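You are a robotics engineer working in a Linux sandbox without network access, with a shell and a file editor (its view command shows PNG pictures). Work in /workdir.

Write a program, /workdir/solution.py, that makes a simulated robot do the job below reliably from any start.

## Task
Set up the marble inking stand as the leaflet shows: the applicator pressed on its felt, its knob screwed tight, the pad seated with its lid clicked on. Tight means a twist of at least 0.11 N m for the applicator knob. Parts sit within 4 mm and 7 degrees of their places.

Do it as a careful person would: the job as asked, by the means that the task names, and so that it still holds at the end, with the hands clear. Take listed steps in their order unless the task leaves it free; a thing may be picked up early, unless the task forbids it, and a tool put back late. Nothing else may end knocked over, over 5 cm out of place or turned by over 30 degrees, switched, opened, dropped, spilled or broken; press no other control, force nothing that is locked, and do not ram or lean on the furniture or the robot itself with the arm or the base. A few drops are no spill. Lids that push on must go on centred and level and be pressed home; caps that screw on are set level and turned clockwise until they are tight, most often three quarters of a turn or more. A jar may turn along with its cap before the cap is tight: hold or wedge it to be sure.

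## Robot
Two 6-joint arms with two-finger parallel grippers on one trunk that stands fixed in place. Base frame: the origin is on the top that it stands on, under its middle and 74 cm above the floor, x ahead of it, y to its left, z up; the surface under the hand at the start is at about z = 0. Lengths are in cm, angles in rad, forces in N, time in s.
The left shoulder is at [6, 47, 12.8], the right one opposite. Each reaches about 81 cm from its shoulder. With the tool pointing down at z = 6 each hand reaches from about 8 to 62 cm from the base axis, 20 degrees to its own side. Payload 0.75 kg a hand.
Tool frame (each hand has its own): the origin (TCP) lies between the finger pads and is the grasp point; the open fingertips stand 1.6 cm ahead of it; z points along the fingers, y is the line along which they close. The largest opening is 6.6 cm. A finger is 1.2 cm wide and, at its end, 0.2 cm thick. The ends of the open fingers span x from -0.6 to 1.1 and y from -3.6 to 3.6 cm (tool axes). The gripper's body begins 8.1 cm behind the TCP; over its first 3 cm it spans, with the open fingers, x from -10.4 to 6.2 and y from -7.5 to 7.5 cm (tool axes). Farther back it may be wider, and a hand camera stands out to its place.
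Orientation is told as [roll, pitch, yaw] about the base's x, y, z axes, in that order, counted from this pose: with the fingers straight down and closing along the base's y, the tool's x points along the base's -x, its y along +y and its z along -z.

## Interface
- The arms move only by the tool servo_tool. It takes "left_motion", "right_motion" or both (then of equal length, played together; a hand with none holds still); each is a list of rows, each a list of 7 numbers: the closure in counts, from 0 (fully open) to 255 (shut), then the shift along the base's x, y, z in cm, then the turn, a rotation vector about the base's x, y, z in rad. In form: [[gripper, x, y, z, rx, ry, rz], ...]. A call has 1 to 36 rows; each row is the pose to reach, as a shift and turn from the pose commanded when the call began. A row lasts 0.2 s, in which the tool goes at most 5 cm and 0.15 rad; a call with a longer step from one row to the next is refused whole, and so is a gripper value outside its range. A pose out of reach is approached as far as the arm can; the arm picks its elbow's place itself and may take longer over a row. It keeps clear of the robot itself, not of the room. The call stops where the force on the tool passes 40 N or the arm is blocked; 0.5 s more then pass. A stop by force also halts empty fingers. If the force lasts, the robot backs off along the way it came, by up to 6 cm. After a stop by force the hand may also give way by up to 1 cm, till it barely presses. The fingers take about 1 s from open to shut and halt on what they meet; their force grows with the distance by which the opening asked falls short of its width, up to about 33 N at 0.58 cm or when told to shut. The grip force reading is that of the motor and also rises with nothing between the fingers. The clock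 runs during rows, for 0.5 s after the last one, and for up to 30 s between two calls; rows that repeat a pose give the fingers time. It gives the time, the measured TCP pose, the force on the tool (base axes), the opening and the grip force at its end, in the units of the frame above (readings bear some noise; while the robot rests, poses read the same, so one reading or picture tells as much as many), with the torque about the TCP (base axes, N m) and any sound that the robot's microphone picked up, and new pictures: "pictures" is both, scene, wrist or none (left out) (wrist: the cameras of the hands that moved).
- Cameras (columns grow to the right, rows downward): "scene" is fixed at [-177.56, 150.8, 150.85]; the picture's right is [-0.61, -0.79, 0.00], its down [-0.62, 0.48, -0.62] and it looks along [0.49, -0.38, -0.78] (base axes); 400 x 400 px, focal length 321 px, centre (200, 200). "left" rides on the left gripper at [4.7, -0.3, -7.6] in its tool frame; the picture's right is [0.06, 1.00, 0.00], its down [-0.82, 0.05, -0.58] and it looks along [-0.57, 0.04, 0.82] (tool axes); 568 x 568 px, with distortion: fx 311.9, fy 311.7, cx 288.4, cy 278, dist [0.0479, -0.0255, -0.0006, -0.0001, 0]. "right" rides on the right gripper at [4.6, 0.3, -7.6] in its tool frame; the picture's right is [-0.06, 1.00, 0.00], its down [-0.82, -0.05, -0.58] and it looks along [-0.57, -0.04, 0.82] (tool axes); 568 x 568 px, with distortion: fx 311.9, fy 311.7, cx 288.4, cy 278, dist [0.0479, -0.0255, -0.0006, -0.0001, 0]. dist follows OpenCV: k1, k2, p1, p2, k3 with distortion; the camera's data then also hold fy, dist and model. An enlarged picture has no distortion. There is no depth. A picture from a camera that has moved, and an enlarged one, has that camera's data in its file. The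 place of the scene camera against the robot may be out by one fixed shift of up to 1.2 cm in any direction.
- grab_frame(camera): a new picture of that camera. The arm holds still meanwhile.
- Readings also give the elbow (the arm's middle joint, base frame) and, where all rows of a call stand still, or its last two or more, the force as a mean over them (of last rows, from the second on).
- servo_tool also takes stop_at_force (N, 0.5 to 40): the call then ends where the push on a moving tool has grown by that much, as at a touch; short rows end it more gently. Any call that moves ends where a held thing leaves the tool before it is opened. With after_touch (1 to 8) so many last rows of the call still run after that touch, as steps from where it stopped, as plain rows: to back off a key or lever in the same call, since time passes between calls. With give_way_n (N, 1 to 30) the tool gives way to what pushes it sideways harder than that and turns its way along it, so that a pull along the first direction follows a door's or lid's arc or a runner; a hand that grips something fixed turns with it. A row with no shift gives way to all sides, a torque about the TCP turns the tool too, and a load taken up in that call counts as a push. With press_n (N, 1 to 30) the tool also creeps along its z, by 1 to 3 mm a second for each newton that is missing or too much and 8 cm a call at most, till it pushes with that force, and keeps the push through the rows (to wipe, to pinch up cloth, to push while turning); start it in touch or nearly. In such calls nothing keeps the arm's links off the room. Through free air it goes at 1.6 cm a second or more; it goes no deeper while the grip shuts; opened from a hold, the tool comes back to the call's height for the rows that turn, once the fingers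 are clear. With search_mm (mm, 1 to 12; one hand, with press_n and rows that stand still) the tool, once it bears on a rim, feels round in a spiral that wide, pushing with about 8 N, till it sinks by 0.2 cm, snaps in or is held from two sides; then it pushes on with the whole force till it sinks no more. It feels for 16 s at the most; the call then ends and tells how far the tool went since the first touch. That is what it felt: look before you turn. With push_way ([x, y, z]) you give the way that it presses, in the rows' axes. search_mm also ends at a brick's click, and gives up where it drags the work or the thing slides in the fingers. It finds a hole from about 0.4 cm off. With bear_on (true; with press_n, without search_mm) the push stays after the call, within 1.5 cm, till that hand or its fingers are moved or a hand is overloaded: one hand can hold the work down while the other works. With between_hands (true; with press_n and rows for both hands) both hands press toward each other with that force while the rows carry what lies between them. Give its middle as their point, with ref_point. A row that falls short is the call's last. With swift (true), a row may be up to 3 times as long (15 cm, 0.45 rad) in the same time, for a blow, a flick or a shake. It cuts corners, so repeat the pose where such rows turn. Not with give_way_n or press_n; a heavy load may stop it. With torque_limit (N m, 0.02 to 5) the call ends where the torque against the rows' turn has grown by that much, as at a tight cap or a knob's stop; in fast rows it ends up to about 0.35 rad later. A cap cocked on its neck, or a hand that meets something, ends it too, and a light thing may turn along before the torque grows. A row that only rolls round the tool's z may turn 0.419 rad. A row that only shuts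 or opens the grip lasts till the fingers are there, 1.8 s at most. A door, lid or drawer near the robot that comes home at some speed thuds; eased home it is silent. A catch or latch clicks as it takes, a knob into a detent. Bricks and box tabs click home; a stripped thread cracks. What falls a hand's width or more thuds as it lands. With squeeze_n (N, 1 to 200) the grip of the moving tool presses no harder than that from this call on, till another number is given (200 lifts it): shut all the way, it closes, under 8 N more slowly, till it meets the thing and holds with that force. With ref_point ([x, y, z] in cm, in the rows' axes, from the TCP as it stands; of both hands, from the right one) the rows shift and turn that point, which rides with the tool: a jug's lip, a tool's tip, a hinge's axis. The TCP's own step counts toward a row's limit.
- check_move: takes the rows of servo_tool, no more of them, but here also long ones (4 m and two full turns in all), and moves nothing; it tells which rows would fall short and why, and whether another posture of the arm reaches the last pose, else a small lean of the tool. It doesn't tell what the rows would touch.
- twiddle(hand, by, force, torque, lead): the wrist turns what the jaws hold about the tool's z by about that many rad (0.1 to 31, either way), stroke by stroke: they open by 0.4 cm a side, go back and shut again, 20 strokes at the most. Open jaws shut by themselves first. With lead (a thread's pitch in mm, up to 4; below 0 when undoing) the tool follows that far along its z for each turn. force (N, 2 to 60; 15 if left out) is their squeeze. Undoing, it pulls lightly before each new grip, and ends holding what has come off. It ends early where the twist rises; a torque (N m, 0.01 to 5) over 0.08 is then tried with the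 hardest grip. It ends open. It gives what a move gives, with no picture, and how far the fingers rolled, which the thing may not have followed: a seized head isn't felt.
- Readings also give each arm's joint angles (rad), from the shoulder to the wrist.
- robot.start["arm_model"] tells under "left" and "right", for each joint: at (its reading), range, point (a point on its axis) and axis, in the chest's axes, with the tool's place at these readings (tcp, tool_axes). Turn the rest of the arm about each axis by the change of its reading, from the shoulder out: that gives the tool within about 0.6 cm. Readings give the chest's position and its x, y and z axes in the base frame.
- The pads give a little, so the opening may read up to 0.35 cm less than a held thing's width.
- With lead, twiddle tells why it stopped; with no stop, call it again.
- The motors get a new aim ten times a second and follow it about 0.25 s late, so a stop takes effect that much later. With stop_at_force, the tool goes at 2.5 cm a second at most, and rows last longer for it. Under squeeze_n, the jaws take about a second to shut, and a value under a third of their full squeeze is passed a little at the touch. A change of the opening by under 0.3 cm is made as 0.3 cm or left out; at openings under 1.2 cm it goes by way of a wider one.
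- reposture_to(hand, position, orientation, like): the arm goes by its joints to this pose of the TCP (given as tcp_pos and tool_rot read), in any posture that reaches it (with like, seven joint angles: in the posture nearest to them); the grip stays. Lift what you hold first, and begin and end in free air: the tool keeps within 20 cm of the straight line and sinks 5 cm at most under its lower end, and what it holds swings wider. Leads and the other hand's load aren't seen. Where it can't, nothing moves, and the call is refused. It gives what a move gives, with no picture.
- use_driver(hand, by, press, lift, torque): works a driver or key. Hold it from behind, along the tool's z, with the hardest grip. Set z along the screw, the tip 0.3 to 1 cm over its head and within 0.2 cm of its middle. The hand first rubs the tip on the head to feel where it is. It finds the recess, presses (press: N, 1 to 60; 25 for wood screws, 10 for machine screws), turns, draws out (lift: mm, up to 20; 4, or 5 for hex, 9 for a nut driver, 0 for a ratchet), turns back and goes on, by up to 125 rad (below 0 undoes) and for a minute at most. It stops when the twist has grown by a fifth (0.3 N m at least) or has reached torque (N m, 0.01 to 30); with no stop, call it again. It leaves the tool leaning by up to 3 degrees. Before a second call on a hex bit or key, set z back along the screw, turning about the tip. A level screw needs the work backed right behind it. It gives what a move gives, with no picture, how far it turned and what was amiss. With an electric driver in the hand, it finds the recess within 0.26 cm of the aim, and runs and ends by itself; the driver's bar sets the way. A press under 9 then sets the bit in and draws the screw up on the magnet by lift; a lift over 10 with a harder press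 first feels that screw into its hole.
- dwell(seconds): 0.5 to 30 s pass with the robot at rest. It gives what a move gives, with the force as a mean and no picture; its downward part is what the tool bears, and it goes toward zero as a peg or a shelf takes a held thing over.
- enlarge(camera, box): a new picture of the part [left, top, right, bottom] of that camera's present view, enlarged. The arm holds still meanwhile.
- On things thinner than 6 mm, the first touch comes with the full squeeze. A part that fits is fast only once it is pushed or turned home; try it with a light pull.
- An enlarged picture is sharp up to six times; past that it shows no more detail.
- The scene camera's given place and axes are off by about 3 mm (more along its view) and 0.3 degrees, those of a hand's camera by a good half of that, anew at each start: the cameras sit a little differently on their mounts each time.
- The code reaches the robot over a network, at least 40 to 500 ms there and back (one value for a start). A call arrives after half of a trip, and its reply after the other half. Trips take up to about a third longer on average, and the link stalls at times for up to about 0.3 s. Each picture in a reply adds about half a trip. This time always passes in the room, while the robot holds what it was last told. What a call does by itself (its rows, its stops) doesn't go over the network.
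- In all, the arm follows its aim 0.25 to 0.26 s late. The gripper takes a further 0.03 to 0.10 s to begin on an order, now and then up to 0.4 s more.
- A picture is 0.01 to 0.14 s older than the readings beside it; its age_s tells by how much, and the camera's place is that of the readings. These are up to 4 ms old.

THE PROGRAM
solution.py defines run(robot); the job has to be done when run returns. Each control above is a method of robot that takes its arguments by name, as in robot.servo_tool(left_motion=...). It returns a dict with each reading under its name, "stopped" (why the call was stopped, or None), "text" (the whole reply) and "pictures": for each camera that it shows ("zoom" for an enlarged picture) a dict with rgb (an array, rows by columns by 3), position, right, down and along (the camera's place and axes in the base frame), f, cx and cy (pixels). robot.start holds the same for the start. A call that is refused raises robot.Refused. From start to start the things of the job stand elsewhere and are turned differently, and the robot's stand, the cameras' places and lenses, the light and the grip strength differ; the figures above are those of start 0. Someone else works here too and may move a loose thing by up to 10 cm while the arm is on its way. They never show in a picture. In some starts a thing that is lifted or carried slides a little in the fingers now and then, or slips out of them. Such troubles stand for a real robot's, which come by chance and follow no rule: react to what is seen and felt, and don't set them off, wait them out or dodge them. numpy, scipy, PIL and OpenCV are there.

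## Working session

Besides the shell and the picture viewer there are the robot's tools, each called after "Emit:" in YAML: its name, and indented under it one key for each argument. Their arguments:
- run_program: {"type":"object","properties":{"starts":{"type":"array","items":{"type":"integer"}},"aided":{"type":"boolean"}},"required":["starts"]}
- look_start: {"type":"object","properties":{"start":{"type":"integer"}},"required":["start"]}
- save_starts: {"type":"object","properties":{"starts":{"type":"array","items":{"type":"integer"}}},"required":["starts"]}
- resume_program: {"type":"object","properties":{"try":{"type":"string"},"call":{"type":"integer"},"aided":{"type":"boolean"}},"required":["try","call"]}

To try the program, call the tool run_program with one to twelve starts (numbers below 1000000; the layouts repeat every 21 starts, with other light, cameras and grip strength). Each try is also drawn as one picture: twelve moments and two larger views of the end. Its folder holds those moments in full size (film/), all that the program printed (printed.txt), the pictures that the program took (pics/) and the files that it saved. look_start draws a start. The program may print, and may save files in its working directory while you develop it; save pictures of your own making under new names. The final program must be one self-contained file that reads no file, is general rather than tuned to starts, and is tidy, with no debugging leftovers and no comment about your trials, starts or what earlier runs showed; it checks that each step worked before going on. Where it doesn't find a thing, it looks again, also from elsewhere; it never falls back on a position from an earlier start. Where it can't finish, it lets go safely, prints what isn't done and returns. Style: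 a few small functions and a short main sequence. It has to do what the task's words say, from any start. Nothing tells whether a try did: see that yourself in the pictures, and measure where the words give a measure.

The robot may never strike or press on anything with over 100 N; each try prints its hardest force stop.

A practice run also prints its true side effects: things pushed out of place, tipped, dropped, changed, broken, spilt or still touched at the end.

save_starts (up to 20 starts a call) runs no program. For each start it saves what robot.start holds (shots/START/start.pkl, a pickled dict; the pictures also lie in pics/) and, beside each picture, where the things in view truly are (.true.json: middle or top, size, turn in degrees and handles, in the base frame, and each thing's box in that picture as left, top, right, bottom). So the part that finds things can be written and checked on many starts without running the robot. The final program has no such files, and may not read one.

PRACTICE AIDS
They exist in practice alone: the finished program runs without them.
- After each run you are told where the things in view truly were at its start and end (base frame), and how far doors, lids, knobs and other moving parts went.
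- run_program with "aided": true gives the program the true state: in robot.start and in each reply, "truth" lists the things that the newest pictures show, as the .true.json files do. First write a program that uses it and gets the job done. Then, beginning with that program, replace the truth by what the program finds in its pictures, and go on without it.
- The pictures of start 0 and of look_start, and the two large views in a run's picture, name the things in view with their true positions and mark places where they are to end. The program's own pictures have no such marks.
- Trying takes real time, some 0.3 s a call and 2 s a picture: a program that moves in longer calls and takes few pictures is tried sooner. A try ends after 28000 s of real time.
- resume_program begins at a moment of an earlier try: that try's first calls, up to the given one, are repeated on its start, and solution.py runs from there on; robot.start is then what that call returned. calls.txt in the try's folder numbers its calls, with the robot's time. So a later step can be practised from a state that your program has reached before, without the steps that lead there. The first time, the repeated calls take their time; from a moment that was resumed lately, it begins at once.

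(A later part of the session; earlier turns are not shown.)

```bash
cd /workdir && cat src/10_geometry.py src/20_shapes.py src/30_vision.py
```

```text
import math
from contextlib import suppress
from dataclasses import dataclass, field, replace
from itertools import groupby, product

import cv2
import numpy as np
from scipy.ndimage import gaussian_filter, maximum_filter1d
from scipy.spatial.distance import cdist
from scipy.spatial.transform import Rotation

UP = np.array([0.0, 0.0, 1.0])


# ---------------------------------------------------------------- poses (4 x 4, cm and rad)

def shift(x=0.0, y=0.0, z=0.0):
    pose = np.eye(4)
    pose[:3, 3] = x, y, z
    return pose


def turn(x=0.0, y=0.0, z=0.0):
    pose = np.eye(4)
    pose[:3, :3] = Rotation.from_rotvec([x, y, z]).as_matrix()
    return pose


def offset(step):
    return shift(*step[:3]) @ turn(*step[3:])


def as_step(pose):
    return np.r_[pose[:3, 3], Rotation.from_matrix(pose[:3, :3]).as_rotvec()]


def between(a, b):
    """Pose b in the frame of pose a."""
    return np.linalg.inv(a) @ b


def place(pose, points):
    return np.asarray(points, float) @ pose[:3, :3].T + pose[:3, 3]


def heading(pose):
    return math.atan2(pose[1, 0], pose[0, 0])


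def lean(pose):
    return math.acos(np.clip(pose[2, 2], -1, 1))


DOWN = turn(y=math.pi)
HALF_TURN = turn(z=math.pi)



# ---------------------------------------------------------------- the things, as convex pieces

# Weights on log R, G, B that make a piece stand out from the table.
WHITE, DARK, WOOD, STEEL = (0, 0.2, 0.8), (-0.3, -0.7, 0), (2.2, -2.4, 0), (-1.5, 0, 1.5)
EITHER = (0.3, 0.7, 0)    # lighter or darker, as the light falls


def slab(length, width, low, high, x=0.0, bevel=0.0):
    corners = np.array(list(product((-1, 1), repeat=3)), float)
    half = np.array([length, width, high - low]) / 2 - bevel
    rounding = np.array([d for d in product((0, 1), repeat=3) if any(d)], float)
    rounding *= bevel / np.linalg.norm(rounding, axis=1, keepdims=True)
    return (corners[:, None] * (half + rounding)).reshape(-1, 3) + [x, 0, (low + high) / 2]


def turned(*profile):
    angles = np.linspace(0, 2 * math.pi, 40, endpoint=False)
    return np.array([[r * math.cos(a), r * math.sin(a), z] for r, z in profile for a in angles])


@dataclass(frozen=True)
class Shape:
    """Solid pieces that give the outline, marks on top of them, and veils that hide it; z = 0 is the underside."""
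    name: str
    tone: tuple
    size: tuple
    pieces: list = field(compare=False)
    marks: list = field(compare=False, default_factory=list)
    veils: list = field(compare=False, default_factory=list)

    @property
    def points(self):
        return np.vstack(self.pieces + [cloud for cloud, _ in self.marks])


STAND_TOP, POCKET_FLOOR, SMALL_POCKET, LARGE_POCKET = 2.1, 1.45, -4.7, 3.6
BLOCK_TOP, STUD_TOP, PAD_SHOULDER, LID_TOP = 2.0, 2.95, 1.4, 1.3
KNOB_MIDDLE, KNOB_HEAD, KNOB_TOP = 2.1, 2.7, 3.8

STAND = Shape("stand", WHITE, (17.6, 9.6, STAND_TOP),
              [np.vstack([turned((0.8, STAND_TOP)) + [8 * a, 4 * b, 0] for a in (-1, 1) for b in (-1, 1)])],
              [(slab(5.76, 3.76, STAND_TOP, STAND_TOP, SMALL_POCKET), DARK),
               (slab(7.76, 5.36, STAND_TOP, STAND_TOP, LARGE_POCKET), DARK)])
FELT = Shape("felt", WHITE, (5.4, 3.4, 0.3), [slab(5.4, 3.4, 0, 0.3, bevel=0.1)])
BLOCK = Shape("block", WOOD, (5.6, 3.6, BLOCK_TOP), [slab(5.6, 3.6, 0, BLOCK_TOP, bevel=0.08)],
              [(turned((0.3, BLOCK_TOP), (0.3, STUD_TOP)), STEEL)])
PAD = Shape("pad", DARK, (7.6, 5.2, 2.3),
            [slab(7.6, 5.2, 0, PAD_SHOULDER, bevel=0.21), slab(6.9, 4.5, 1, 1.9, bevel=0.12),
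             slab(6.18, 3.78, 1, 2.3, bevel=0.1)],
            [(slab(6.18, 3.78, 1.8, 2.3, bevel=0.1), EITHER)])
LID = Shape("lid", DARK, (7.6, 5.2, LID_TOP), [slab(7.6, 5.2, 0, LID_TOP, bevel=0.04)],
            [(slab(5.3, 4.25, LID_TOP, LID_TOP, 0.67), WHITE)])
KNOB = Shape("knob", WOOD, (3.5, 2.7, 2.8),
             [turned((0.98, 0), (1.0, 0.3), (0.77, 0.8)), turned((0.77, 0.8), (0.77, 1.38)),
              turned((0.77, 1.38), (1.09, 1.75), (1.3, 2.07), (1.39, 2.45), (1.4, 2.7), (1.36, 3.1), (1.2, 3.5),
                     (0.95, KNOB_TOP))])
ON_ITS_SIDE = shift(z=1.4) @ turn(y=1.46) @ shift(z=-KNOB_MIDDLE)
ON_ITS_HEAD = shift(z=KNOB_TOP) @ turn(y=math.pi)
STRAY_FELT = replace(FELT, veils=[slab(7, 5, 0, 0.3)])
BLOCK_UNDER_KNOB = replace(BLOCK, marks=[], veils=[turned((1.1, BLOCK_TOP), (1.6, 4.5), (1.6, 6.4))])


def finger(width, side):
    """Tip corners (near and far from the camera) and a point up each of their edges, in the tool frame."""
    points = np.array([[0.94, 0, 1.58], [-0.11, 0, 1.58], [1.57, 2.3, -2.4], [-1.81, 0.47, -2.97]])
    return (points + [0, width / 2, 0]) * [1, side, 1]

# ---------------------------------------------------------------- seeing

def camera_pose(shot):
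    pose = shift(*shot["position"])
    pose[:3, :3] = Rotation.from_matrix(np.array([shot["right"], shot["down"], shot["along"]]).T).as_matrix()
    return pose


class Picture:
    """An undistorted hand picture, the poses of its tool and camera, and the pixels that the fingers hide."""

    def __init__(self, shot, tool, camera, width, table):
        self.lens = np.array([[shot["f"], 0, shot["cx"]], [0, shot.get("fy", shot["f"]), shot["cy"]], [0, 0, 1]])
        size = shot["rgb"].shape[1::-1]
        maps = cv2.initUndistortRectifyMap(self.lens, np.array(shot.get("dist", [0.0] * 5)), None, self.lens,
                                           size, cv2.CV_32FC1)
        self.rgb = cv2.remap(shot["rgb"], *maps, cv2.INTER_CUBIC, borderMode=cv2.BORDER_REPLICATE)
        self.smooth = cv2.GaussianBlur(self.rgb.astype(np.float32), (0, 0), 0.7) + 20
        self.log = np.log(self.smooth)
        self.tool, self.camera = tool, camera
        self.border = (np.minimum(*maps) < 2) | (maps[0] > size[0] - 3) | (maps[1] > size[1] - 3)
        self.hidden = self.border | self.mask([self.finger_outline(width, side) for side in (-1, 1)], 4)
        warm = self.log[~self.hidden & (self.log[..., 0] - self.log[..., 2] > 0.3)]
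        self.table = np.median(warm, axis=0) if table is None else table

    def pixels(self, points):
        seen = (points - self.camera[:3, 3]) @ self.camera[:3, :3] @ self.lens.T
        return seen[..., :2] / np.maximum(seen[..., 2:], 0.3)

    def finger_outline(self, width, side):
        near, far, outer, inner = self.pixels(place(self.tool, finger(width, side)))
        return np.array([outer, near, far, far + 9 * (inner - far), outer + [side * 900, 900], outer + [side * 900, -20]])

    def mask(self, polygons, margin):
        mask = np.zeros(self.rgb.shape[:2], np.uint8)
        for polygon in polygons:
            cv2.fillPoly(mask, [np.round(polygon).astype(np.int32)], 1)
        return cv2.dilate(mask, np.ones((2 * margin + 1,) * 2, np.uint8)) > 0

    def hull(self, points):
        return cv2.convexHull(self.pixels(points).astype(np.float32))[:, 0]

    def inside(self, points):
        """Log colours, less the table's, of the pixels in view within the outline of some points."""
        return self.log[self.mask([self.hull(points)], 0) & ~self.hidden] - self.table

    def covered(self, things, margin=4):
        clouds = [place(pose, piece) for shape, pose in things for piece in shape.pieces + shape.veils]
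        return self.mask([self.hull(cloud) for cloud in clouds], margin)


def lookup(image, pixels, outside=0):
    pixels = pixels.astype(np.float32)
    flat = pixels.reshape(len(pixels), -1, 2)
    values = cv2.remap(image, flat[..., 0], flat[..., 1], cv2.INTER_LINEAR, borderValue=(outside,) * 3)
    return values.reshape(pixels.shape[:-1] + image.shape[2:])


def outline(picture, shape, pose):
    """Points (own frame) along a shape's outline and marks, with outward pixel normals and tones."""
    hulls = [picture.hull(place(pose, piece)) for piece in shape.pieces + shape.veils]
    found = []
    for index, (cloud, tone) in enumerate([(piece, shape.tone) for piece in shape.pieces] + shape.marks):
        pixels = picture.pixels(place(pose, cloud))
        ring = cv2.convexHull(pixels.astype(np.float32), returnPoints=False)[:, 0]
        sides = pixels[np.roll(ring, -1)] - pixels[ring]
        lengths = np.linalg.norm(sides, axis=1)
        ends = np.cumsum(lengths)
        along = np.arange(1, ends[-1], max(2.5, ends[-1] / 110))
        k = np.searchsorted(ends, along)
        back = ((ends[k] - along) / lengths[k])[:, None]
        points = cloud[ring[k]] * back + cloud[np.roll(ring, -1)[k]] * (1 - back)
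        normals = sides[k][:, ::-1] * [1, -1] / lengths[k, None]
        keep = np.ones(len(points), bool)
        for other, hull in enumerate(hulls):
            if other != index < len(hulls) or shape.pieces[other][:, 2].max() > cloud[:, 2].max():
                probes = picture.pixels(place(pose, points)) + normals
                keep &= [cv2.pointPolygonTest(hull, tuple(p), False) < 0 for p in probes]
        found.append((points[keep], normals[keep], np.tile(tone, (keep.sum(), 1))))
    return [np.vstack(column) for column in zip(*found)]


def edge_profiles(picture, pixels, normals, tones, hidden, reach):
    """How sharply the tone falls outward, at each half pixel within reach of the expected edge."""
    steps = np.arange(-reach - 1, reach + 1.1, 0.5)
    lines = pixels[:, None] + steps[:, None] * normals[:, None]
    beside = normals[:, None, ::-1] * [1, -1]
    level = sum(lookup(picture.smooth, lines + k * beside, outside=20) for k in (-2, -1, 0, 1, 2))
    fall = ((level[:, :-4] - level[:, 4:]) / maximum_filter1d(level, 17, axis=1)[:, 2:-2] @ tones[:, :, None])[..., 0]
    fall = np.maximum(fall, -fall * (tones == EITHER).all(axis=1, keepdims=True))
    blind = lookup(hidden, lines, outside=1) > 0
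    return fall * ~(blind[:, :-4] | blind[:, 4:]), ~blind[:, 2:-2]


def search(profiles, slopes, centre, spread):
    """The pose step, drawn about centre, that puts the outline on the strongest edges."""
    random = np.random.default_rng(0)
    rows, middle = np.arange(len(profiles)), profiles.shape[1] // 2
    profiles = profiles / (profiles.max(axis=1, keepdims=True) + 0.08)
    mean, scatter = np.zeros(6), np.diag(spread ** 2)
    for blur in middle / 14 * 0.68 ** np.arange(7):
        soft = cv2.dilate(profiles, np.ones((1, 2 * round(blur) + 1), np.uint8))
        soft = np.pad(cv2.GaussianBlur(soft, (0, 0), blur + 0.5, sigmaY=0.01), ((0, 0), (1, 1)))
        steps = random.multivariate_normal(mean, scatter, 1500)
        columns = np.clip(np.round(2 * steps @ slopes.T).astype(int) + middle + 1, 0, 2 * middle + 2)
        score = soft[rows, columns].mean(axis=1) - 0.004 * (((steps - centre) / spread) ** 2).sum(axis=1)
        best = steps[np.argsort(score)[-40:]]
        mean, scatter = best.mean(axis=0), 1.5 * np.cov(best.T)
    return best[-1]


def nearest_edges(profiles):
    """Distance to each profile's main peak, favouring near ones, and that peak's height."""
    steps = (np.arange(profiles.shape[1]) - profiles.shape[1] // 2) / 2
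    k = 1 + np.argmax((profiles * np.exp(-0.5 * (steps / (0.8 * steps[-1])) ** 2))[:, 1:-1], axis=1)
    low, top, high = (profiles[np.arange(len(k)), k + d] for d in (-1, 0, 1))
    return steps[k] + np.clip(0.25 * (low - high) / np.minimum(low - 2 * top + high, -1e-6), -1, 1), top


@dataclass
class Fit:
    pose: np.ndarray
    support: float = 0.0
    shown: float = 0.0


def fit(picture, shape, guess, spread, behind=()):
    """Fit a shape's pose to the picture's edges; spread is the guess's uncertainty in the shape's own axes."""
    spread = np.array(spread, float)
    hidden = (picture.hidden | picture.covered(behind)).astype(np.float32)
    pose = guess
    for wide, reach in ((1, 40), (0.4, 14), (0, 4), (0, 3), (0, 3), (0, 3)):
        points, normals, tones = outline(picture, shape, pose)
        pixels = picture.pixels(place(pose, points))
        slopes = np.stack([((picture.pixels(place(pose @ offset(1e-4 * axis), points)) - pixels) * normals).sum(axis=1)
                           for axis in np.eye(6)], axis=1) / 1e-4
        pull = as_step(between(pose, guess))
        if wide:
            reach = int(np.clip(3 * wide * np.linalg.norm(slopes * spread, axis=1).mean(), 5, reach))
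        profiles, clear = edge_profiles(picture, pixels, normals, tones, hidden, reach)
        shown = clear[:, 2 * reach - 3:2 * reach + 4].all(axis=1)
        if shown.sum() < 15:
            return Fit(guess)
        if wide:
            pose = pose @ offset(search(profiles[shown], slopes[shown], pull, spread))
            continue
        misses, heights = nearest_edges(profiles)
        step = np.zeros(6)
        for _ in range(5):
            weights = shown * np.minimum(heights / 0.1, 1) ** 2 / (1 + ((misses - slopes @ step) / 0.7) ** 2) ** 2
            step = np.linalg.solve(slopes.T * weights @ slopes + np.diag(spread ** -2),
                                   slopes.T @ (weights * misses) + pull / spread ** 2)
        pose = pose @ offset(step)
    return Fit(pose, ((np.abs(misses) < 1.2) & (heights > 0.05))[shown].mean(), shown.mean())


CELL, TURNS = 0.35, 36


def plan_edges(shape):
    """Points on the rectangles that a shape shows from above: x, y, outward direction (in steps) and tone."""
    rectangles = [(shape.size[0] + 0.2, shape.size[1] + 0.2, 0, shape.tone)]
    rectangles += [(*np.ptp(cloud, axis=0)[:2], cloud[:, 0].mean(), tone) for cloud, tone in shape.marks
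                   if tone not in (STEEL, EITHER)]
    for length, width, x, tone in rectangles:
        for quarter, (out, across) in enumerate([(length, width), (width, length)] * 2):
            for along in np.linspace(-0.4, 0.4, max(3, round(across / 1.1))):
                point = complex(out / 2, along * across) * 1j ** quarter + x
                yield point, quarter * TURNS // 4, tone


def spot(picture, shape, grid, allowed):
    """Score and flat pose of the best match of a shape's rectangles on a level grid of points."""
    pixels = picture.pixels(grid)
    view = lookup(cv2.GaussianBlur(picture.log, (0, 0), 0.6), pixels) - picture.table
    blind = cv2.dilate(lookup(picture.hidden.astype(np.float32), pixels, 1), np.ones((5, 5), np.uint8)) > 0
    edges, margin = list(plan_edges(shape)), 32
    directions = np.exp(2j * np.pi * np.arange(TURNS) / TURNS)
    falls = {}
    for tone in {tone for _, _, tone in edges}:
        level = view @ np.float32(tone)
        dx, dy = np.gradient(cv2.GaussianBlur(np.maximum(level, 0) if tone == shape.tone else level, (0, 0), 1))
        steep = np.hypot(dx, dy) + 1e-6
        for k, way in enumerate(directions):
            fall = np.maximum(-(dx * way.real + dy * way.imag) / steep, 0) ** 3 * steep / (steep + 0.025) * ~blind
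            fall = cv2.dilate(fall.astype(np.float32), np.ones((3, 3), np.uint8))
            falls[tone, k] = np.pad(np.where(blind, 0.3, fall), margin)
    scores = np.zeros((TURNS, *blind.shape), np.float32)
    for (k, way), (point, outward, tone) in product(enumerate(directions), edges):
        i, j = margin + round((point * way).real / CELL), margin + round((point * way).imag / CELL)
        scores[k] += falls[tone, (k + outward) % TURNS][i:i + blind.shape[0], j:j + blind.shape[1]] / len(edges)
    scores = gaussian_filter(scores, (0.7, 1, 1), mode="wrap") * allowed
    k, i, j = np.unravel_index(scores.argmax(), scores.shape)
    return float(scores[k, i, j]), shift(*grid[i, j]) @ turn(z=2 * math.pi * k / TURNS)


def level_grid(middle, reach):
    xs, ys = (np.arange(m - r, m + r, CELL) for m, r in zip(middle, reach))
    return np.stack(np.meshgrid(xs, ys, [middle[2]], indexing="ij"), axis=-1)[:, :, 0]


def fills(picture, shape, pose):
    """Whether the inside of a part's fitted outline has the tone that it should."""
    core, tone = shape.marks[0] if shape is LID else (np.vstack(shape.pieces), shape.tone)
    colours = picture.inside(place(pose, (core + core.mean(axis=0)) / 2))
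    return colours.size and np.median(colours @ tone) > (-0.3 if shape is LID else 0.05)


def right_end_up(picture, pose):
    """Whether a standing knob shows the dark dot of its hole just if the pose has it on its head."""
    on_its_head = pose[2, 2] < 0
    colours = picture.inside(place(pose, turned((0.75, 0 if on_its_head else KNOB_TOP))))
    return colours.size and on_its_head == (np.ptp(np.percentile(colours[:, 0], [5, 50])) > 0.55)


def find(picture, shape, near, reach, avoid=()):
    """Fits of a shape within reach of a point, away from the points to avoid; steep poses are tried last."""
    loose = (0.5, 0.5, 1.0, 0.2, 0.2, 0.1)
    spread = (0.5, 0.5, 1.0, 0.07, 0.07, 0.1) if shape in (STAND, FELT) else loose
    starts = [np.eye(4), HALF_TURN] if shape in (STAND, LID) else [np.eye(4)]
    if shape is KNOB:
        spread = (1.0, 0.5, 0.5, 0.15, 0.15, 1e-3)
        starts = [ON_ITS_SIDE, HALF_TURN @ ON_ITS_SIDE, np.eye(4), ON_ITS_HEAD]
    flats = []
    for height in (0.3, 1.8, 3.3):
        grid = level_grid((*near[:2], height), (reach + shape.size[0] / 2 + 1,) * 2)
        allowed = np.linalg.norm(grid[..., :2] - near[:2], axis=-1) < reach
        for point in avoid:
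            allowed &= np.linalg.norm(grid[..., :2] - point[:2], axis=-1) > 3.5
        score, flat = spot(picture, shape, grid, allowed)
        top = shape.size[2] * (1 if shape in (STAND, LID) else 0.5)
        flats += [flat @ shift(z=-top) @ start for start in starts if score > 0.4]
    fits = [fit(picture, shape, flat, spread) for flat in flats]
    if shape not in (STAND, KNOB) and best_fit(fits).support < 0.8:
        fits += [fit(picture, shape, flat @ turn(*tilt), loose) for flat in flats
                 for tilt in ((0.6, 0), (-0.6, 0), (0, 0.35), (0, -0.35))]
    for seen in fits:
        if shape is KNOB and lean(seen.pose) < 0.6:
            seen.support -= 0.1    # the head of a lying knob looks much like a standing knob
    return fits


def best_fit(fits):
    return max(fits, key=lambda seen: seen.support * seen.shown, default=Fit(np.eye(4)))


def refit(picture, shape, guess, spread, behind=()):
    """Fit about a guess; if that is poor, also about guesses moved across the view."""
    fits = [fit(picture, shape, guess, spread, behind)]
    if fits[0].support < 0.75:
        steps = [picture.camera[:3, :2] @ step for step in product((-1.5, 0, 1.5), repeat=2) if any(step)]
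        fits += [fit(picture, shape, shift(*step) @ guess, np.maximum(spread, (0.5, 0.5, 0.5, 0, 0, 0)), behind)
                 for step in steps]
    return best_fit(fits)
```

```bash
cd /workdir && cat src/40_arm.py src/50_find.py
```

```text
# ---------------------------------------------------------------- the arms

LEFT, RIGHT = 1, -1
UPPER_ARM, FOREARM, WRIST, CRANK, STRETCH = 30.59, 30.0, 20.0, 0.1974, 59.8
JOINT_RANGE = np.array([[-3.05, -1.815, 0.035, -3.05, 0.15, -3.05], [3.05, 1.22, 3.107, 3.05, 2.2, 3.05]])

# Balls (x, y, z, radius in the tool frame) that cover the hand and its open fingers.
HAND_BODY = np.array([[-8, 0, -12.5, 3.2], [4.7, 0, -7.8, 1.9], [0, 6, -9.5, 2.2], [0, -6, -9.5, 2.2],
                      [0, 0, -15, 4.5], [0, 0, -22, 4.5]])
FINGERS = np.array([[x, side * y, z, radius] for side in (-1, 1)
                    for x, y, z, radius in [(0.4, 2.6, 0.3, 0.8), (0.2, 3.3, -1.8, 1.5), (0, 3.9, -4.5, 2.3)]])
HAND = np.vstack([HAND_BODY, FINGERS])
FINGERTIP, WIDEST = shift(0.42, 0, 1.58), 6.6
CLEAR_HEIGHT, SWOOP, TOUCH = 13.5, 4.5, 5


def shoulder(side):
    return np.array([6.0, 47.0 * side, 12.8])


def tool_pose(side, joints):
    """Forward kinematics; joints are swing, shoulder, elbow, and the wrist's roll, bend and roll."""
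    swing, lift, elbow, roll, bend, spin = joints
    return (shift(*shoulder(side)) @ turn(z=swing) @ turn(y=lift + CRANK) @ shift(z=UPPER_ARM) @ turn(y=elbow - CRANK)
            @ shift(z=FOREARM) @ turn(z=roll) @ turn(y=bend) @ turn(z=spin) @ shift(z=WRIST))


def joints_for(side, pose):
    x, y, z = place(pose, [0, 0, -WRIST]) - shoulder(side)
    span = np.clip(math.hypot(x, y, z), 5, STRETCH)
    slope, swing = math.atan2(math.hypot(x, y), z), math.atan2(y, x)
    upper = slope - math.acos((UPPER_ARM ** 2 + span ** 2 - FOREARM ** 2) / (2 * UPPER_ARM * span))
    fore = slope + math.acos((FOREARM ** 2 + span ** 2 - UPPER_ARM ** 2) / (2 * FOREARM * span))
    wrist = Rotation.from_matrix(between(turn(z=swing) @ turn(y=fore), pose)[:3, :3]).as_euler("ZYZ")
    return np.array([swing, upper - CRANK, fore - upper + CRANK, *wrist])


def within_reach(side, pose):
    return tool_pose(side, np.clip(joints_for(side, pose), *JOINT_RANGE))


def clearance(side, pose):
    """Room to spare in cm from the joints' ends, the table, the robot's trunk and shoulder, and the room's sides."""
    joints = joints_for(side, pose)
    centres, radii = place(pose, HAND[:, :3]), HAND[:, 3]
    elbow_y = shoulder(side)[1] + UPPER_ARM * math.sin(joints[1] + CRANK) * math.sin(joints[0])
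    spare = [15 * min((joints - JOINT_RANGE[0]).min(), (JOINT_RANGE[1] - joints).min()), 6 * (joints[4] - 0.15),
             STRETCH + 0.7 - np.linalg.norm(place(pose, [0, 0, -WRIST]) - shoulder(side)),
             56 - abs(elbow_y), 58 - (abs(centres[:, 1]) + radii).max(), (centres[:, 2] - radii)[:len(HAND_BODY)].min() - 0.7]
    for x, y, top, radius in [(0, 0, 9, 5), (0, 0, 200, 3), (6, 47 * side, 8.3, 11.7), (6, 47 * side, 24, 5.5)]:
        sideways, above = np.hypot(centres[:, 0] - x, centres[:, 1] - y) - radius, centres[:, 2] - top
        outside = np.hypot(np.maximum(sideways, 0), np.maximum(above, 0))
        spare.append((outside + np.minimum(np.maximum(sideways, above), 0) - radii).min())
    return min(spare)


def gap_to(shape, pose, tool):
    """Distance from the hand and its fingers to the box round a thing."""
    centres, points = place(between(pose, tool), HAND[:, :3]), shape.points
    return (np.linalg.norm(centres - np.clip(centres, points.min(axis=0), points.max(axis=0)), axis=1) - HAND[:, 3]).min()


def joint_path(side, start, end):
    a, b = joints_for(side, start), joints_for(side, end)
    count = math.ceil(max(np.abs(b - a).sum() / 0.13, np.abs(b - a)[:3].sum() / 0.07, 1))
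    return [tool_pose(side, joints) for joints in np.linspace(a, b, count + 1)[1:]]


def straight_path(start, end, step):
    move = end[:3, 3] - start[:3, 3]
    twist = as_step(between(start, end))[3:]
    count = math.ceil(max(np.linalg.norm(move) / step, np.linalg.norm(twist) / 0.12, 1))
    return [shift(*move * part) @ start @ turn(*twist * part) for part in np.linspace(0, 1, count + 1)[1:]]


class Trouble(Exception):
    """A step went wrong and has to be tried again."""


class Lost(Trouble):
    """A thing is not where it was last seen."""


class Hand:
    """One arm with its gripper and camera. Its poses are those that the arm reads, good only near each other."""

    def __init__(self, robot, side):
        self.robot, self.side, self.name = robot, side, "left" if side == LEFT else "right"
        self.reading, self.closure, self.sounds = robot.start, 0, ""
        self.aim, self.rest = self.pose, shift(24, 30 * side, 22) @ DOWN
        self.mount = self.nominal_mount = between(self.pose, camera_pose(robot.start["pictures"][self.name]))
        self.table = self.stand = self.load = self.grasp = self.held = self.pinched = None

    @property
    def pose(self):
        pose = shift(*self.reading[self.name + "_tcp_pos"])
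        pose[:3, :3] = Rotation.from_euler("xyz", self.reading[self.name + "_tool_rot"]).as_matrix()
        return pose @ DOWN

    @property
    def width(self):
        return self.reading[self.name + "_gripper_width"]

    @property
    def push(self):
        return self.reading[self.name + "_wrist_force"][2]

    @property
    def twist(self):
        return -self.pose[:3, 2] @ self.reading[self.name + "_moment"]

    def motion(self, poses):
        return {self.name + "_motion": [[self.closure, *(pose[:3, 3] - self.aim[:3, 3]).round(4).tolist(),
                                         *as_step(pose @ np.linalg.inv(self.aim))[3:].round(5).tolist()] for pose in poses]}

    def reaches(self, pose):
        return "fall short" not in self.robot.check_move(**self.motion([pose]))["text"]

    def follow(self, poses, **options):
        """Command the poses row by row. A stop is trouble, unless it was asked for by a torque limit."""
        if min(clearance(self.side, pose) for pose in poses) < min(-1.5, clearance(self.side, self.aim)) - 1:
            raise Trouble(f"the {self.name} arm has no room there")
        for first in range(0, len(poses), 36):
            goal = self.command(poses[first:first + 36], **options)
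            if self.reading["stopped"] and "torque_limit" in options:
                return
            if self.reading["stopped"]:
                raise Trouble(f"the {self.name} arm was stopped: {self.reading['stopped']}")
            if len(straight_path(self.aim, goal, 2.5)) > 1:
                self.command(straight_path(self.aim, self.rest, 1.5)[:3])
                raise Trouble(f"the {self.name} arm fell short")

    def command(self, poses, **options):
        rows = [within_reach(self.side, pose) for pose in poses]
        self.reading = self.robot.servo_tool(**self.motion(rows), pictures="none", **options)
        self.sounds += str(self.reading.get("heard") or "")
        self.aim = self.pose if self.reading["stopped"] or "out of reach" in self.reading["text"] else rows[-1]
        return rows[-1]

    def move(self, *poses, step=1.5):
        self.follow([row for a, b in zip((self.aim, *poses), poses) for row in straight_path(a, b, step)] + [poses[-1]])

    def travel(self, pose, height=CLEAR_HEIGHT):
        """Swing to a pose at a safe height, by way of the rest pose if the direct way is tight."""
        start, end = (shift(z=max(0, height - tool[2, 3])) @ tool for tool in (self.aim, pose))
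        rest = joints_for(self.side, self.rest)[:5]
        detour = [start, *(tool_pose(self.side, [*rest, joints_for(self.side, tool)[5]]) for tool in (start, end)), end]
        ways = [[row for a, b in zip(stops, stops[1:]) for row in joint_path(self.side, a, b)]
                for stops in ([start, end], detour)]
        way = max(ways, key=lambda rows: min(1, *(clearance(self.side, row) for row in rows)))
        self.follow(straight_path(self.aim, start, 2) + [shift(z=max(0, height - row[2, 3])) @ row for row in way]
                    + straight_path(end, pose, 2) + [pose])

    def swoop(self, pose, back=UP):
        """Come to a pose from well back, so that the joints' friction holds them the same way each time.

        Most of what the tool then misses by is taken off later commands, unless it has touched something.
        """
        start = shift(*SWOOP * back) @ pose
        self.follow(straight_path(self.aim, start, 1.5) + [start] + straight_path(start, pose, 0.6) + [pose])
        if self.push < TOUCH:
            self.aim = self.aim @ offset(0.7 * as_step(between(self.aim, self.pose)))

    def ease_off(self):
        """Take back the command until the tool no longer leans on anything."""
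        for _ in range(14):
            if self.push > TOUCH - 1:
                self.move(shift(z=0.25) @ self.aim)
                self.aim = self.pose

    def grip(self, width, **options):
        self.closure = round(255 * (1 - min(width / WIDEST, 1)))
        self.follow([self.aim] * 3, **options)

    def pinch(self, width, squeeze=200):
        """Shut the fingers on something of a known width."""
        self.pinched = width
        self.grip(0, squeeze_n=squeeze)
        if not self.holds:
            raise Lost("the fingers missed")

    @property
    def holds(self):
        return self.closure == 255 and abs(self.width - self.pinched) < 0.55

    def release(self):
        self.ease_off()
        self.load = None
        self.grip(self.width + 1.5, squeeze_n=200)
        self.move(self.aim @ shift(z=-7), step=1.0)
        self.grip(WIDEST)

    def look(self):
        shot = self.robot.grab_frame(camera=self.name)["pictures"][self.name]
        tool = camera_pose(shot) @ np.linalg.inv(self.nominal_mount)
        return Picture(shot, tool, tool @ self.mount, self.width, self.table)

    def calibrate(self):
        """Learn the table's colour, and from the open fingers where the camera really sits."""
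        picture = self.look()
        picture.hidden = picture.border
        fingers = Shape("fingers", DARK, (), [finger(self.width, side) for side in (-1, 1)])
        seen = fit(picture, fingers, picture.tool, (0.2, 0.2, 0.2, 0.002, 0.002, 0.002))
        self.mount, self.table = between(seen.pose, picture.camera), picture.table


# ---------------------------------------------------------------- finding things

SURVEY_VIEWS, SURVEY_HEIGHT = [(27, 25), (10, 25)], 32


class Bench:
    """The two hands, where each thing was last seen, and the parts that sit on the stand (in its frame)."""

    def __init__(self, robot):
        self.hands = [Hand(robot, LEFT), Hand(robot, RIGHT)]
        self.known, self.seated, self.view = {}, {}, None
        self.troubles, self.random = 0, np.random.default_rng(0)

    def on_stand(self, stand):
        return [(shape, stand @ pose) for shape, pose in self.seated.items() if shape is not FELT]

    def rank(self, options, merit):
        """The options, best first; after trouble near-best ones get a turn too, so that a retry differs."""
        return sorted(options, key=lambda option: -merit(option) - 0.3 * min(self.troubles, 3) * self.random.random())


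def survey(bench):
    """Look over the whole table with both hands and note roughly where the loose things lie."""
    pictures = []
    for hand in bench.hands:
        for x, y in SURVEY_VIEWS + min(bench.troubles, 1) * bench.random.uniform(-4, 3, (2, 2)):
            hand.travel(shift(x, y * hand.side, SURVEY_HEIGHT) @ turn(y=0.2) @ DOWN)
            if hand.table is None:
                hand.calibrate()
            pictures.append(hand.look())
        hand.travel(hand.rest)
    grid = level_grid((12, 0, 1.7), (28, 52))
    allowed = (np.hypot(grid[..., 0], grid[..., 1]) > 8) & (np.hypot(grid[..., 0] - 6, abs(grid[..., 1]) - 47) > 10.5)
    for shape in (STAND, LID, PAD, BLOCK, FELT, KNOB):
        if shape not in bench.seated:
            score, flat = max((spot(picture, shape, grid, allowed) for picture in pictures), key=lambda found: found[0])
            bench.known[shape] = shift(z=-1.5) @ flat
            allowed &= (abs(place(np.linalg.inv(flat), grid)[..., :2]) > np.array(shape.size[:2]) / 2 + 1.2).any(axis=-1)


def reach_ahead(tool):
    """How far the hand comes toward the foot of the leaflet, which leans away from the robot."""
    return (place(tool, HAND_BODY[:, :3]) @ [1, 0, -0.4] + HAND_BODY[:, 3]).max()


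def comfort(hand, *tools):
    """How well tool poses suit the arm: room to spare first, then a hand that stays near and little wrist roll."""
    room = min(clearance(hand.side, tool) for tool in tools)
    ahead = max(reach_ahead(tool) for tool in tools)
    return 2 * min(room, 2) - 0.5 * max(0, ahead - 28) - 0.1 * abs(joints_for(hand.side, tools[0])[5])


def suitability(bench, hand, tool):
    """Comfort at a working pose and on the way in, less a penalty for crowding the stand and the parts on it."""
    way = [tool, tool @ shift(z=-3.5), tool @ shift(z=-7)]
    gaps = [gap_to(shape, pose, near) - 0.7 for shape, pose in bench.on_stand(hand.stand) for near in way]
    return comfort(hand, *way) + 5 * min(0, gap_to(STAND, hand.stand, tool), *gaps)


def middle(shape, pose):
    return place(pose, [0, 0, KNOB_MIDDLE if shape is KNOB else 0])


def doubt(shape, cm):
    """The spread of a pose that is known to about so many cm."""
    return np.array([1, 1, 1, 0.2, 0.2, 1e-3 if shape is KNOB else 0.15]) * cm


def look_over(bench, hand, point, headings, height):
    views = [shift(*point[:2], 1) @ turn(z=angle) @ turn(roll, pitch) @ DOWN @ shift(1.5, 0, -height)
             for angle, pitch, roll in product(headings, (0, 0.3, -0.3), (0, 0.3, -0.3))]
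    hand.travel(bench.rank(views, lambda view: comfort(hand, view) - 3 * lean(view @ DOWN))[0])
    return hand.look()


def study_stand(bench, hand):
    """Find the stand from right above it, as this hand reads it."""
    pose = bench.known[STAND]
    for _ in range(3):
        picture = bench.view = look_over(bench, hand, pose[:3, 3], heading(pose) + np.array([0.5, -0.5]) * math.pi, 14)
        found = best_fit(find(picture, STAND, pose[:3, 3], 12)).pose
        guesses = [guess for guess in (pose, found, found @ HALF_TURN) if guess[:3, 0] @ pose[:3, 0] > 0 or not bench.seated]
        seen = best_fit(fit(picture, STAND, guess, (0.5, 0.5, 0.5, 0.05, 0.05, 0.05), bench.on_stand(guess))
                        for guess in guesses)
        if seen.support < 0.7:
            break
        pose = hand.stand = bench.known[STAND] = seen.pose
        if np.linalg.norm(between(picture.tool, pose)[:2, 3] - [-1.5, 0]) < 3:
            return
    raise Lost("the stand is not to be seen")


def track_stand(bench, hand, picture, cm=0.3, also_behind=()):
    """Renew the stand's pose from a picture that shows part of it."""
    behind = bench.on_stand(hand.stand) + list(also_behind)
    spread = np.array([1, 1, 1, 0.04, 0.04, 0.06]) * cm
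    seen = best_fit([refit(picture, STAND, hand.stand, spread, behind), fit(picture, STAND, hand.stand, spread / 4, behind)])
    if seen.support < 0.6:
        raise Trouble("the stand is not where it was")
    hand.stand = bench.known[STAND] = seen.pose


def over_stand(hand, shape, pose):
    return (abs(middle(shape, between(hand.stand, pose))[:2]) < np.array(STAND.size[:2]) / 2 - 1).all()


def plausible(hand, picture, shape, seen):
    """Whether a fitted part has its own looks and does not sink into the stand or the table."""
    pose = seen.pose
    if shape is FELT and seen.support < 0.8:    # any white strip gives three of its sides
        return False
    if shape is KNOB and abs(pose[2, 2]) > 0.8 and not right_end_up(picture, pose):
        return False
    floor = POCKET_FLOOR - 0.7 if over_stand(hand, shape, pose) and shape.tone != WOOD else -3
    return place(between(hand.stand, pose), shape.points)[:, 2].min() > floor and fills(picture, shape, pose)


def locate(bench, hand, shape):
    """Find a part from right above it: where it was last seen, round about there, or else on the stand."""
    pose, elsewhere = bench.known[shape], [hand.stand]
    pockets = place(hand.stand, [[SMALL_POCKET, 0, 0], [LARGE_POCKET, 0, 0]])
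    for _ in range(5):
        point, seen = middle(shape, pose), Fit(pose)
        headings = np.arange(8) * math.pi / 4 if shape is KNOB else heading(pose) + np.array([0, math.pi])
        picture = look_over(bench, hand, point, headings, 12)
        for reach, avoid in ((4, ()), (13, pockets), (13, ())):
            if seen.support < 0.75:
                fits = find(picture, shape, point, reach, avoid)
                seen = best_fit([seen] + [found for found in fits if plausible(hand, picture, shape, found)])
        if seen.support > 0.55:
            pose = bench.known[shape] = seen.pose
            if seen.shown > 0.85 and np.linalg.norm((middle(shape, pose) - point)[:2]) < 2.5:
                return pose
        elif elsewhere:
            pose = elsewhere.pop()
        else:
            break
    raise Lost(f"the {shape.name} is not to be found")
```

```bash
cd /workdir && cat dev/hooks.py && cat dev/build.py && cat dev/summ.py
```

```text
# ---------------------------------------------------------------- DEV HOOKS
import pickle, traceback, builtins, time
np.set_printoptions(precision=2, suppress=True, linewidth=200)
LOG, EVENTS, OUT, T0, WATCHDOG = [], [], open("out.txt", "w"), time.time(), 1500
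def say(*a): builtins.print(f"[{len(LOG)}]", *a, file=OUT, flush=True)
def print(*a): say("PRINT", *a); builtins.print(f"[{len(LOG)}]", *[str(x)[:150] for x in a])
class Spy:
    def __init__(s, robot): s.robot, s.start, s.Refused, s.n = robot, robot.start, robot.Refused, 0; s.last_truth = []; s.t = s.slow = 0
    def __getattr__(s, name):
        def call(**kw):
            if time.time() - T0 > WATCHDOG: raise KeyboardInterrupt("watchdog")
            t = time.time(); r = getattr(s.robot, name)(**kw); s.n += 1; wall = time.time() - t
            if wall > 15 and wall > 10 * (r.get("t", 0) - s.t): say("  SLOW", name, round(wall)); s.slow += 1
            s.t = r.get("t", s.t)
            if s.slow >= 3: raise KeyboardInterrupt("slow simulator")
            if "out of reach" in r.get("text", ""): say("  REACH", r["text"][r["text"].index("out of reach"):][50:150].split("\n")[0])
            if r.get('pictures') and 'truth' in r: s.last_truth = r['truth']
            LOG.append({"wall": wall, "call": name, "n": s.n, "args": kw, **{k: v for k, v in r.items() if k != "pictures"}})
            if r.get('heard') or r.get('stopped'): say("  HEARD", r.get('heard'), "STOP", r.get('stopped'))
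            return r
        return call
def _truth(hand, shape):
    for t in hand.robot.last_truth:
        if shape.name == t["name"].split()[-1]: return t
def _rel(hand, shape):
    t, s = _truth(hand, shape), _truth(hand, STAND)
    if not t or not s: return None
    p = (turn(z=-math.radians(s['yaw']))[:3, :3] @ (np.array(t['centre']) - [*s['centre'][:2], 0]))
    p[2] -= t['size'][2] / 2
    return np.r_[(p - HANDLING[shape].seat[:3, 3]) * 10, (t['yaw'] - s['yaw'] + 90) % 180 - 90, t['tilt']]
MM = np.array([10, 10, 10, 57.3, 57.3, 57.3])
def f1(a): return None if a is None else np.round(a, 1)
_look = Hand.look
def _spy_look(self):
    p = _look(self); p.n = self.robot.n
    LOG[-1].update(pic=dict(jpg=cv2.imencode('.jpg', p.rgb, [cv2.IMWRITE_JPEG_QUALITY, 97, cv2.IMWRITE_JPEG_SAMPLING_FACTOR, cv2.IMWRITE_JPEG_SAMPLING_FACTOR_444])[1], lens=p.lens, tool=p.tool, camera=p.camera, table=p.table, width=self.width), fits=[], side=self.name,
                   by=traceback.extract_stack(limit=3)[1].name, load=self.load and self.load.name, held=self.held)
    p.entry = LOG[-1]; self.last_picture = p
    return p
Hand.look = _spy_look
def _log_fit(fn, label):
    def wrapped(picture, shape, guess, spread, *a, **k):
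        r = f = fn(picture, shape, guess, spread, *a, **k)
        if label == "find": f = best_fit(r)
        by = traceback.extract_stack(limit=2)[0].name
        if hasattr(picture, "entry") and shape.name != "fingers" and by not in ("refit", "find", "<listcomp>"):
            picture.entry["fits"].append((shape.name, guess, spread, f.pose, f.support, f.shown, by, [(s.name, p) for s, p in a[0]] if a and label != 'find' else []))
            if by == "seize": say("   take", shape.name, "moved", f1(as_step(between(guess, f.pose)) * MM), f"su {f.support:.2f}/{f.shown:.2f}", "at", f1(between(picture.tool, f.pose)[:3, 3] * 10))
            if by == "locate": say("  locate", shape.name, spread, f1(middle(shape, f.pose)), "lean", round(math.degrees(lean(f.pose))), f"su {f.support:.2f}/{f.shown:.2f}", [(t['centre'], t['tilt']) for t in picture.entry.get('truth', []) if t['name'].split()[-1] == shape.name])
        return r
    return wrapped
fit, refit, find = _log_fit(fit, 'fit'), _log_fit(refit, 'refit'), _log_fit(find, 'find')
def _last(hand, name):
    return max((f for f in hand.last_picture.entry['fits'] if f[0] == name), key=lambda f: f[4] * f[5], default=None)
def _wrap(name):
    def deco(after):
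        fn = globals()[name]
        def wrapped(*a, **k):
            r = None
            try:
                r = fn(*a, **k); return r
            finally:
                try: after(r, *a, **k)
                except Exception as e: say("hook", name, repr(e))
        globals()[name] = wrapped
    return deco
@_wrap('miss_of')
def _(r, bench, hand, goal, cm=0):
    s = _last(hand, 'stand'); shape = hand.load; by = traceback.extract_stack(limit=3)[0].name
    est = as_step(between(hand.stand @ HANDLING[shape].seat, hand.last_picture.tool @ hand.held)) * MM
    tr = _rel(hand, shape)
    EVENTS.append(dict(kind=by, n=len(LOG), shape=shape.name, est=est, truth=tr, tool=between(hand.stand, hand.last_picture.tool), support=s[4]))
    say("  ", by, f1(None if r is None else r * MM), f"st {s[4]:.2f}/{s[5]:.2f}", "est", f1(est[:3]), "true", f1(tr), "Fz", hand.push)
@_wrap('check_hold')
def _(r, hand, cm):
    s = _last(hand, hand.load.name); d = as_step(between(s[1], s[3])) * MM
    if cm > 0.25 or abs(d[:3]).max() > 1 or abs(d[3:]).max() > 2 or s[4] < 0.7: say("   hold", hand.load.name, f1(d), f"su {s[4]:.2f}/{s[5]:.2f}", "w", hand.width, "tips", f1(between(hand.held, FINGERTIP)[:3, 3] * 10))
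@_wrap('study_stand')
def _(r, bench, hand):
    s = _last(hand, 'stand'); say("stand", hand.name, hand.stand is not None and f1(as_step(hand.stand)), s and f"{s[4]:.2f}/{s[5]:.2f}")
@_wrap('seat_taken')
def _(r, bench, hand, picture, shape):
    s = max((f for f in picture.entry['fits'] if f[0] == shape.name), key=lambda f: f[4])
    est = as_step(between(hand.stand @ HANDLING[shape].seat, s[3])) * MM
    tr = _rel(hand, shape)
    EVENTS.append(dict(kind='inspect', n=len(LOG), shape=shape.name, est=est, truth=tr, tool=between(hand.stand, picture.tool), support=s[4]))
    say("INSPECT", shape.name, r is not None, f1(est[:3]), "tilt", round(math.degrees(lean(between(hand.stand, s[3]))), 1), f"su {s[4]:.2f}/{s[5]:.2f}", "true", f1(tr))
@_wrap('press')
def _(r, bench, hand, shape):
    if HANDLING[shape].press: say("  press", hand.reading[hand.name + "_wrist_force"], hand.sounds)
@_wrap('seize')
def _(r, bench, hand, shape, *a):
    say("  seize", shape.name, hand.name, "lean", round(math.degrees(lean(hand.pose @ DOWN))), "w", hand.width, "Fz", hand.push, hand.load and f1(between(hand.held, FINGERTIP)[:3, 3] * 10))
@_wrap('locate')
def _(r, bench, hand, shape):
    t = _truth(hand, shape)
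    say("  LOCATED", shape.name, r is not None and (f1(middle(shape, r)), round(math.degrees(lean(r)))), t and (t['centre'], t['tilt']))
@_wrap('steady_twist')
def _(r, hand): say("   twist", round(r, 3), "q7", round(joints_for(hand.side, hand.pose)[5], 2))
@_wrap('survey')
def _(r, bench): say("survey", {s.name: f1(p[:2, 3]).tolist() for s, p in bench.known.items()})
_follow = Hand.follow
def _spy_follow(self, poses, **options):
    room = min(clearance(self.side, p) for p in poses)
    if room < 0.3: say("   ROOM", round(room, 1), traceback.extract_stack(limit=4)[0].name, traceback.extract_stack(limit=4)[1].name)
    _follow(self, poses, **options)
    if 'torque_limit' in options: say("   stroke", len(poses), "Mz", round(self.twist, 2), "Fz", self.push, "w", self.width, "at", f1(between(self.stand @ HANDLING[KNOB].seat, self.pose)[:3, 3] * 10))
Hand.follow = _spy_follow
_run = run
def run(robot):
    t0 = time.time()
    try:
        _run(Spy(robot))
    except BaseException:
        say(traceback.format_exc()); builtins.print(traceback.format_exc()[-300:])
    finally:
        say("real time", round(time.time() - t0), "cpu", round(time.process_time()), "robot", LOG and next((e["t"] for e in LOG[::-1] if "t" in e), 0))
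        pickle.dump(LOG, open("log.pkl", "wb")); pickle.dump(EVENTS, open("events.pkl", "wb"))
"""build.py [final | dev | inject SALT part[:rows]... | path/to/experiment.py]"""
import sys, glob
mode = sys.argv[1] if len(sys.argv) > 1 else 'dev'
text = ''.join(open(f).read() for f in sorted(glob.glob('/workdir/src/*.py')))
if mode.endswith('.py'): text += '\n\n' + open(mode).read()
if mode != 'final': text += open('/workdir/dev/hooks.py').read()
if mode == 'inject':
    tops = {a.split(':')[0]: int((a + ':70').split(':')[1]) for a in sys.argv[3:]}
    text += f'\nSALT, TOPS = {sys.argv[2]}, {tops}\n' + open('/workdir/dev/inject.py').read()
if mode == 'fault': text += f'\nFAULTS = {sys.argv[2:]}\n' + open('/workdir/dev/inject2.py').read()
compile(text, 'solution.py', 'exec')
open('/workdir/solution.py', 'w').write(text)
"""summ.py RUNPREFIX: one line per run"""
import sys,glob,re
for d in sorted(glob.glob(f'/workdir/runs/{sys.argv[1]}*')):
    L=open(d+'/out.txt').read().split('\n'); n=0; out=[]; tw=[]; fz=0; sus=[]
    for l in L:
        if ' line_up ' in l: n+=1
        if ' insert ' in l: out.append(f'{n}'); n=0
        if 'INSPECT' in l:
            if n: out.append(f'{n}'); n=0
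            out.append(l.split()[2][0]+('' if 'True' in l else '!')+re.search(r'su (\S+)/',l)[1][1:])
        if ' twist ' in l: tw.append(l.split()[2])
        if ' stroke ' in l: fz=max(fz,abs(float(re.search(r'Fz (\S+)',l)[1])))
        if '  seize ' in l and 'lean' in l: sus.append(l.split()[2][0]+l.split()[3][0].upper()+l.split()[5]+('' if float(l.split()[9])<6 else f'(F{l.split()[9]})'))
    print(d.split('/')[-1],' '.join(out),'|',' '.join(sus),'| tw',tw[-2:],'strokes',sum(' stroke ' in l for l in L),'Fz',fz,'room',min([float(l.split()[2]) for l in L if 'ROOM' in l],default=''),'REACH'*any('REACH' in l for l in L),[l for l in L if 'real time' in l][0].split('] ')[1])
```

```bash
cd /workdir && ls runs | tail -30 | tr '\n' ' '; d=$(ls -d runs/*215* | tail -1); echo $d; grep -n "would not go in" $d/out.txt; n=$(grep "would not go in" $d/out.txt | head -1 | sed 's/^\[\([0-9]*\)\].*/\1/'); awk -F'[][]' -v a=$((n-16)) -v b=$((n+3)) '$2>=a && $2<=b' $d/out.txt | cut -c1-175; cat dev/felt_drop.py
```

```text
044_start212 044_start213 044_start214 044_start215 044_start216 044_start217 044_start218 044_start219 044_start220 044_start221 045_start301 045_start302 045_start303 045_start304 045_start305 045_start306 045_start307 045_start308 046_start302 046_start303 046_start304 046_start305 046_start306 046_start308 047_start306 047_start316 047_start317 047_start319 047_start320 047_start321 runs/044_start215
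70:[194] PRINT knob: the knob would not go in
[178]    take knob moved [-0.3 -0.6  2.3 -0.1  0.5  0. ] su 0.81/1.00 at [ 0.2 -0.7 38.8]
[180]   seize knob right lean 4 w 2.63 Fz 6.7 [ 3.2  3.8 15.9]
[182]    hold knob [ 0.5 -0.4  0.3 -1.  -0.9  0. ] su 0.91/0.64 w 2.63 tips [ 3.3  3.7 15.6]
[187]    line_up [-4.8 -4.4 -4.8 -1.7  0.4  0. ] st 1.00/0.46 est [ 3.1  5.7 22.2] true [  2.    4.6  23.5 -64.    1. ] Fz 1.8
[189]    line_up [ 0.7 -0.2  2.8  0.  -0.6  0.1] st 0.98/0.31 est [-0.8  0.  14.8] true [ -1.4  -0.8  15.5 -64.    1. ] Fz 2.5
[191]    line_up [ 0.3  0.   0.4 -0.2 -0.4  0.1] st 0.98/0.30 est [-0.2 -0.1 12.4] true [ -0.4  -0.5  13.5 -64.    0. ] Fz 2.0
[194]    insert [ 1.2  2.   1.6  0.6 -0.5  0.1] st 0.98/0.29 est [-0.5 -2.3  8.1] true [ -0.7  -2.7   8.5 -64.    1. ] Fz 9.1
[194] PRINT knob: the knob would not go in
STEPS = STEPS[:1]
_insert0, DROPS = insert, []
def insert(bench, hand, seat):
    _insert0(bench, hand, seat)
    if not DROPS:
        k = int(hand.robot.start["pictures"]["scene"]["rgb"].sum()) % 10
        d = [(0, 0.35), (0, -0.4), (0.4, 0), (-0.45, 0), (0.35, 0.35), (-0.4, 0.4), (0, 0.9), (0.7, -0.3), (0.1, -0.3), (0.5, -0.6)][k]
        DROPS.append(d); say("DROP", d)
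        hand.swoop(tool_at(hand, shift(*d, hover_height(hand) + 0.5) @ seat)); hand.grip(WIDEST)
        hand.closure = 255; hand.load = FELT; raise Trouble(f"dropped {d}")
```

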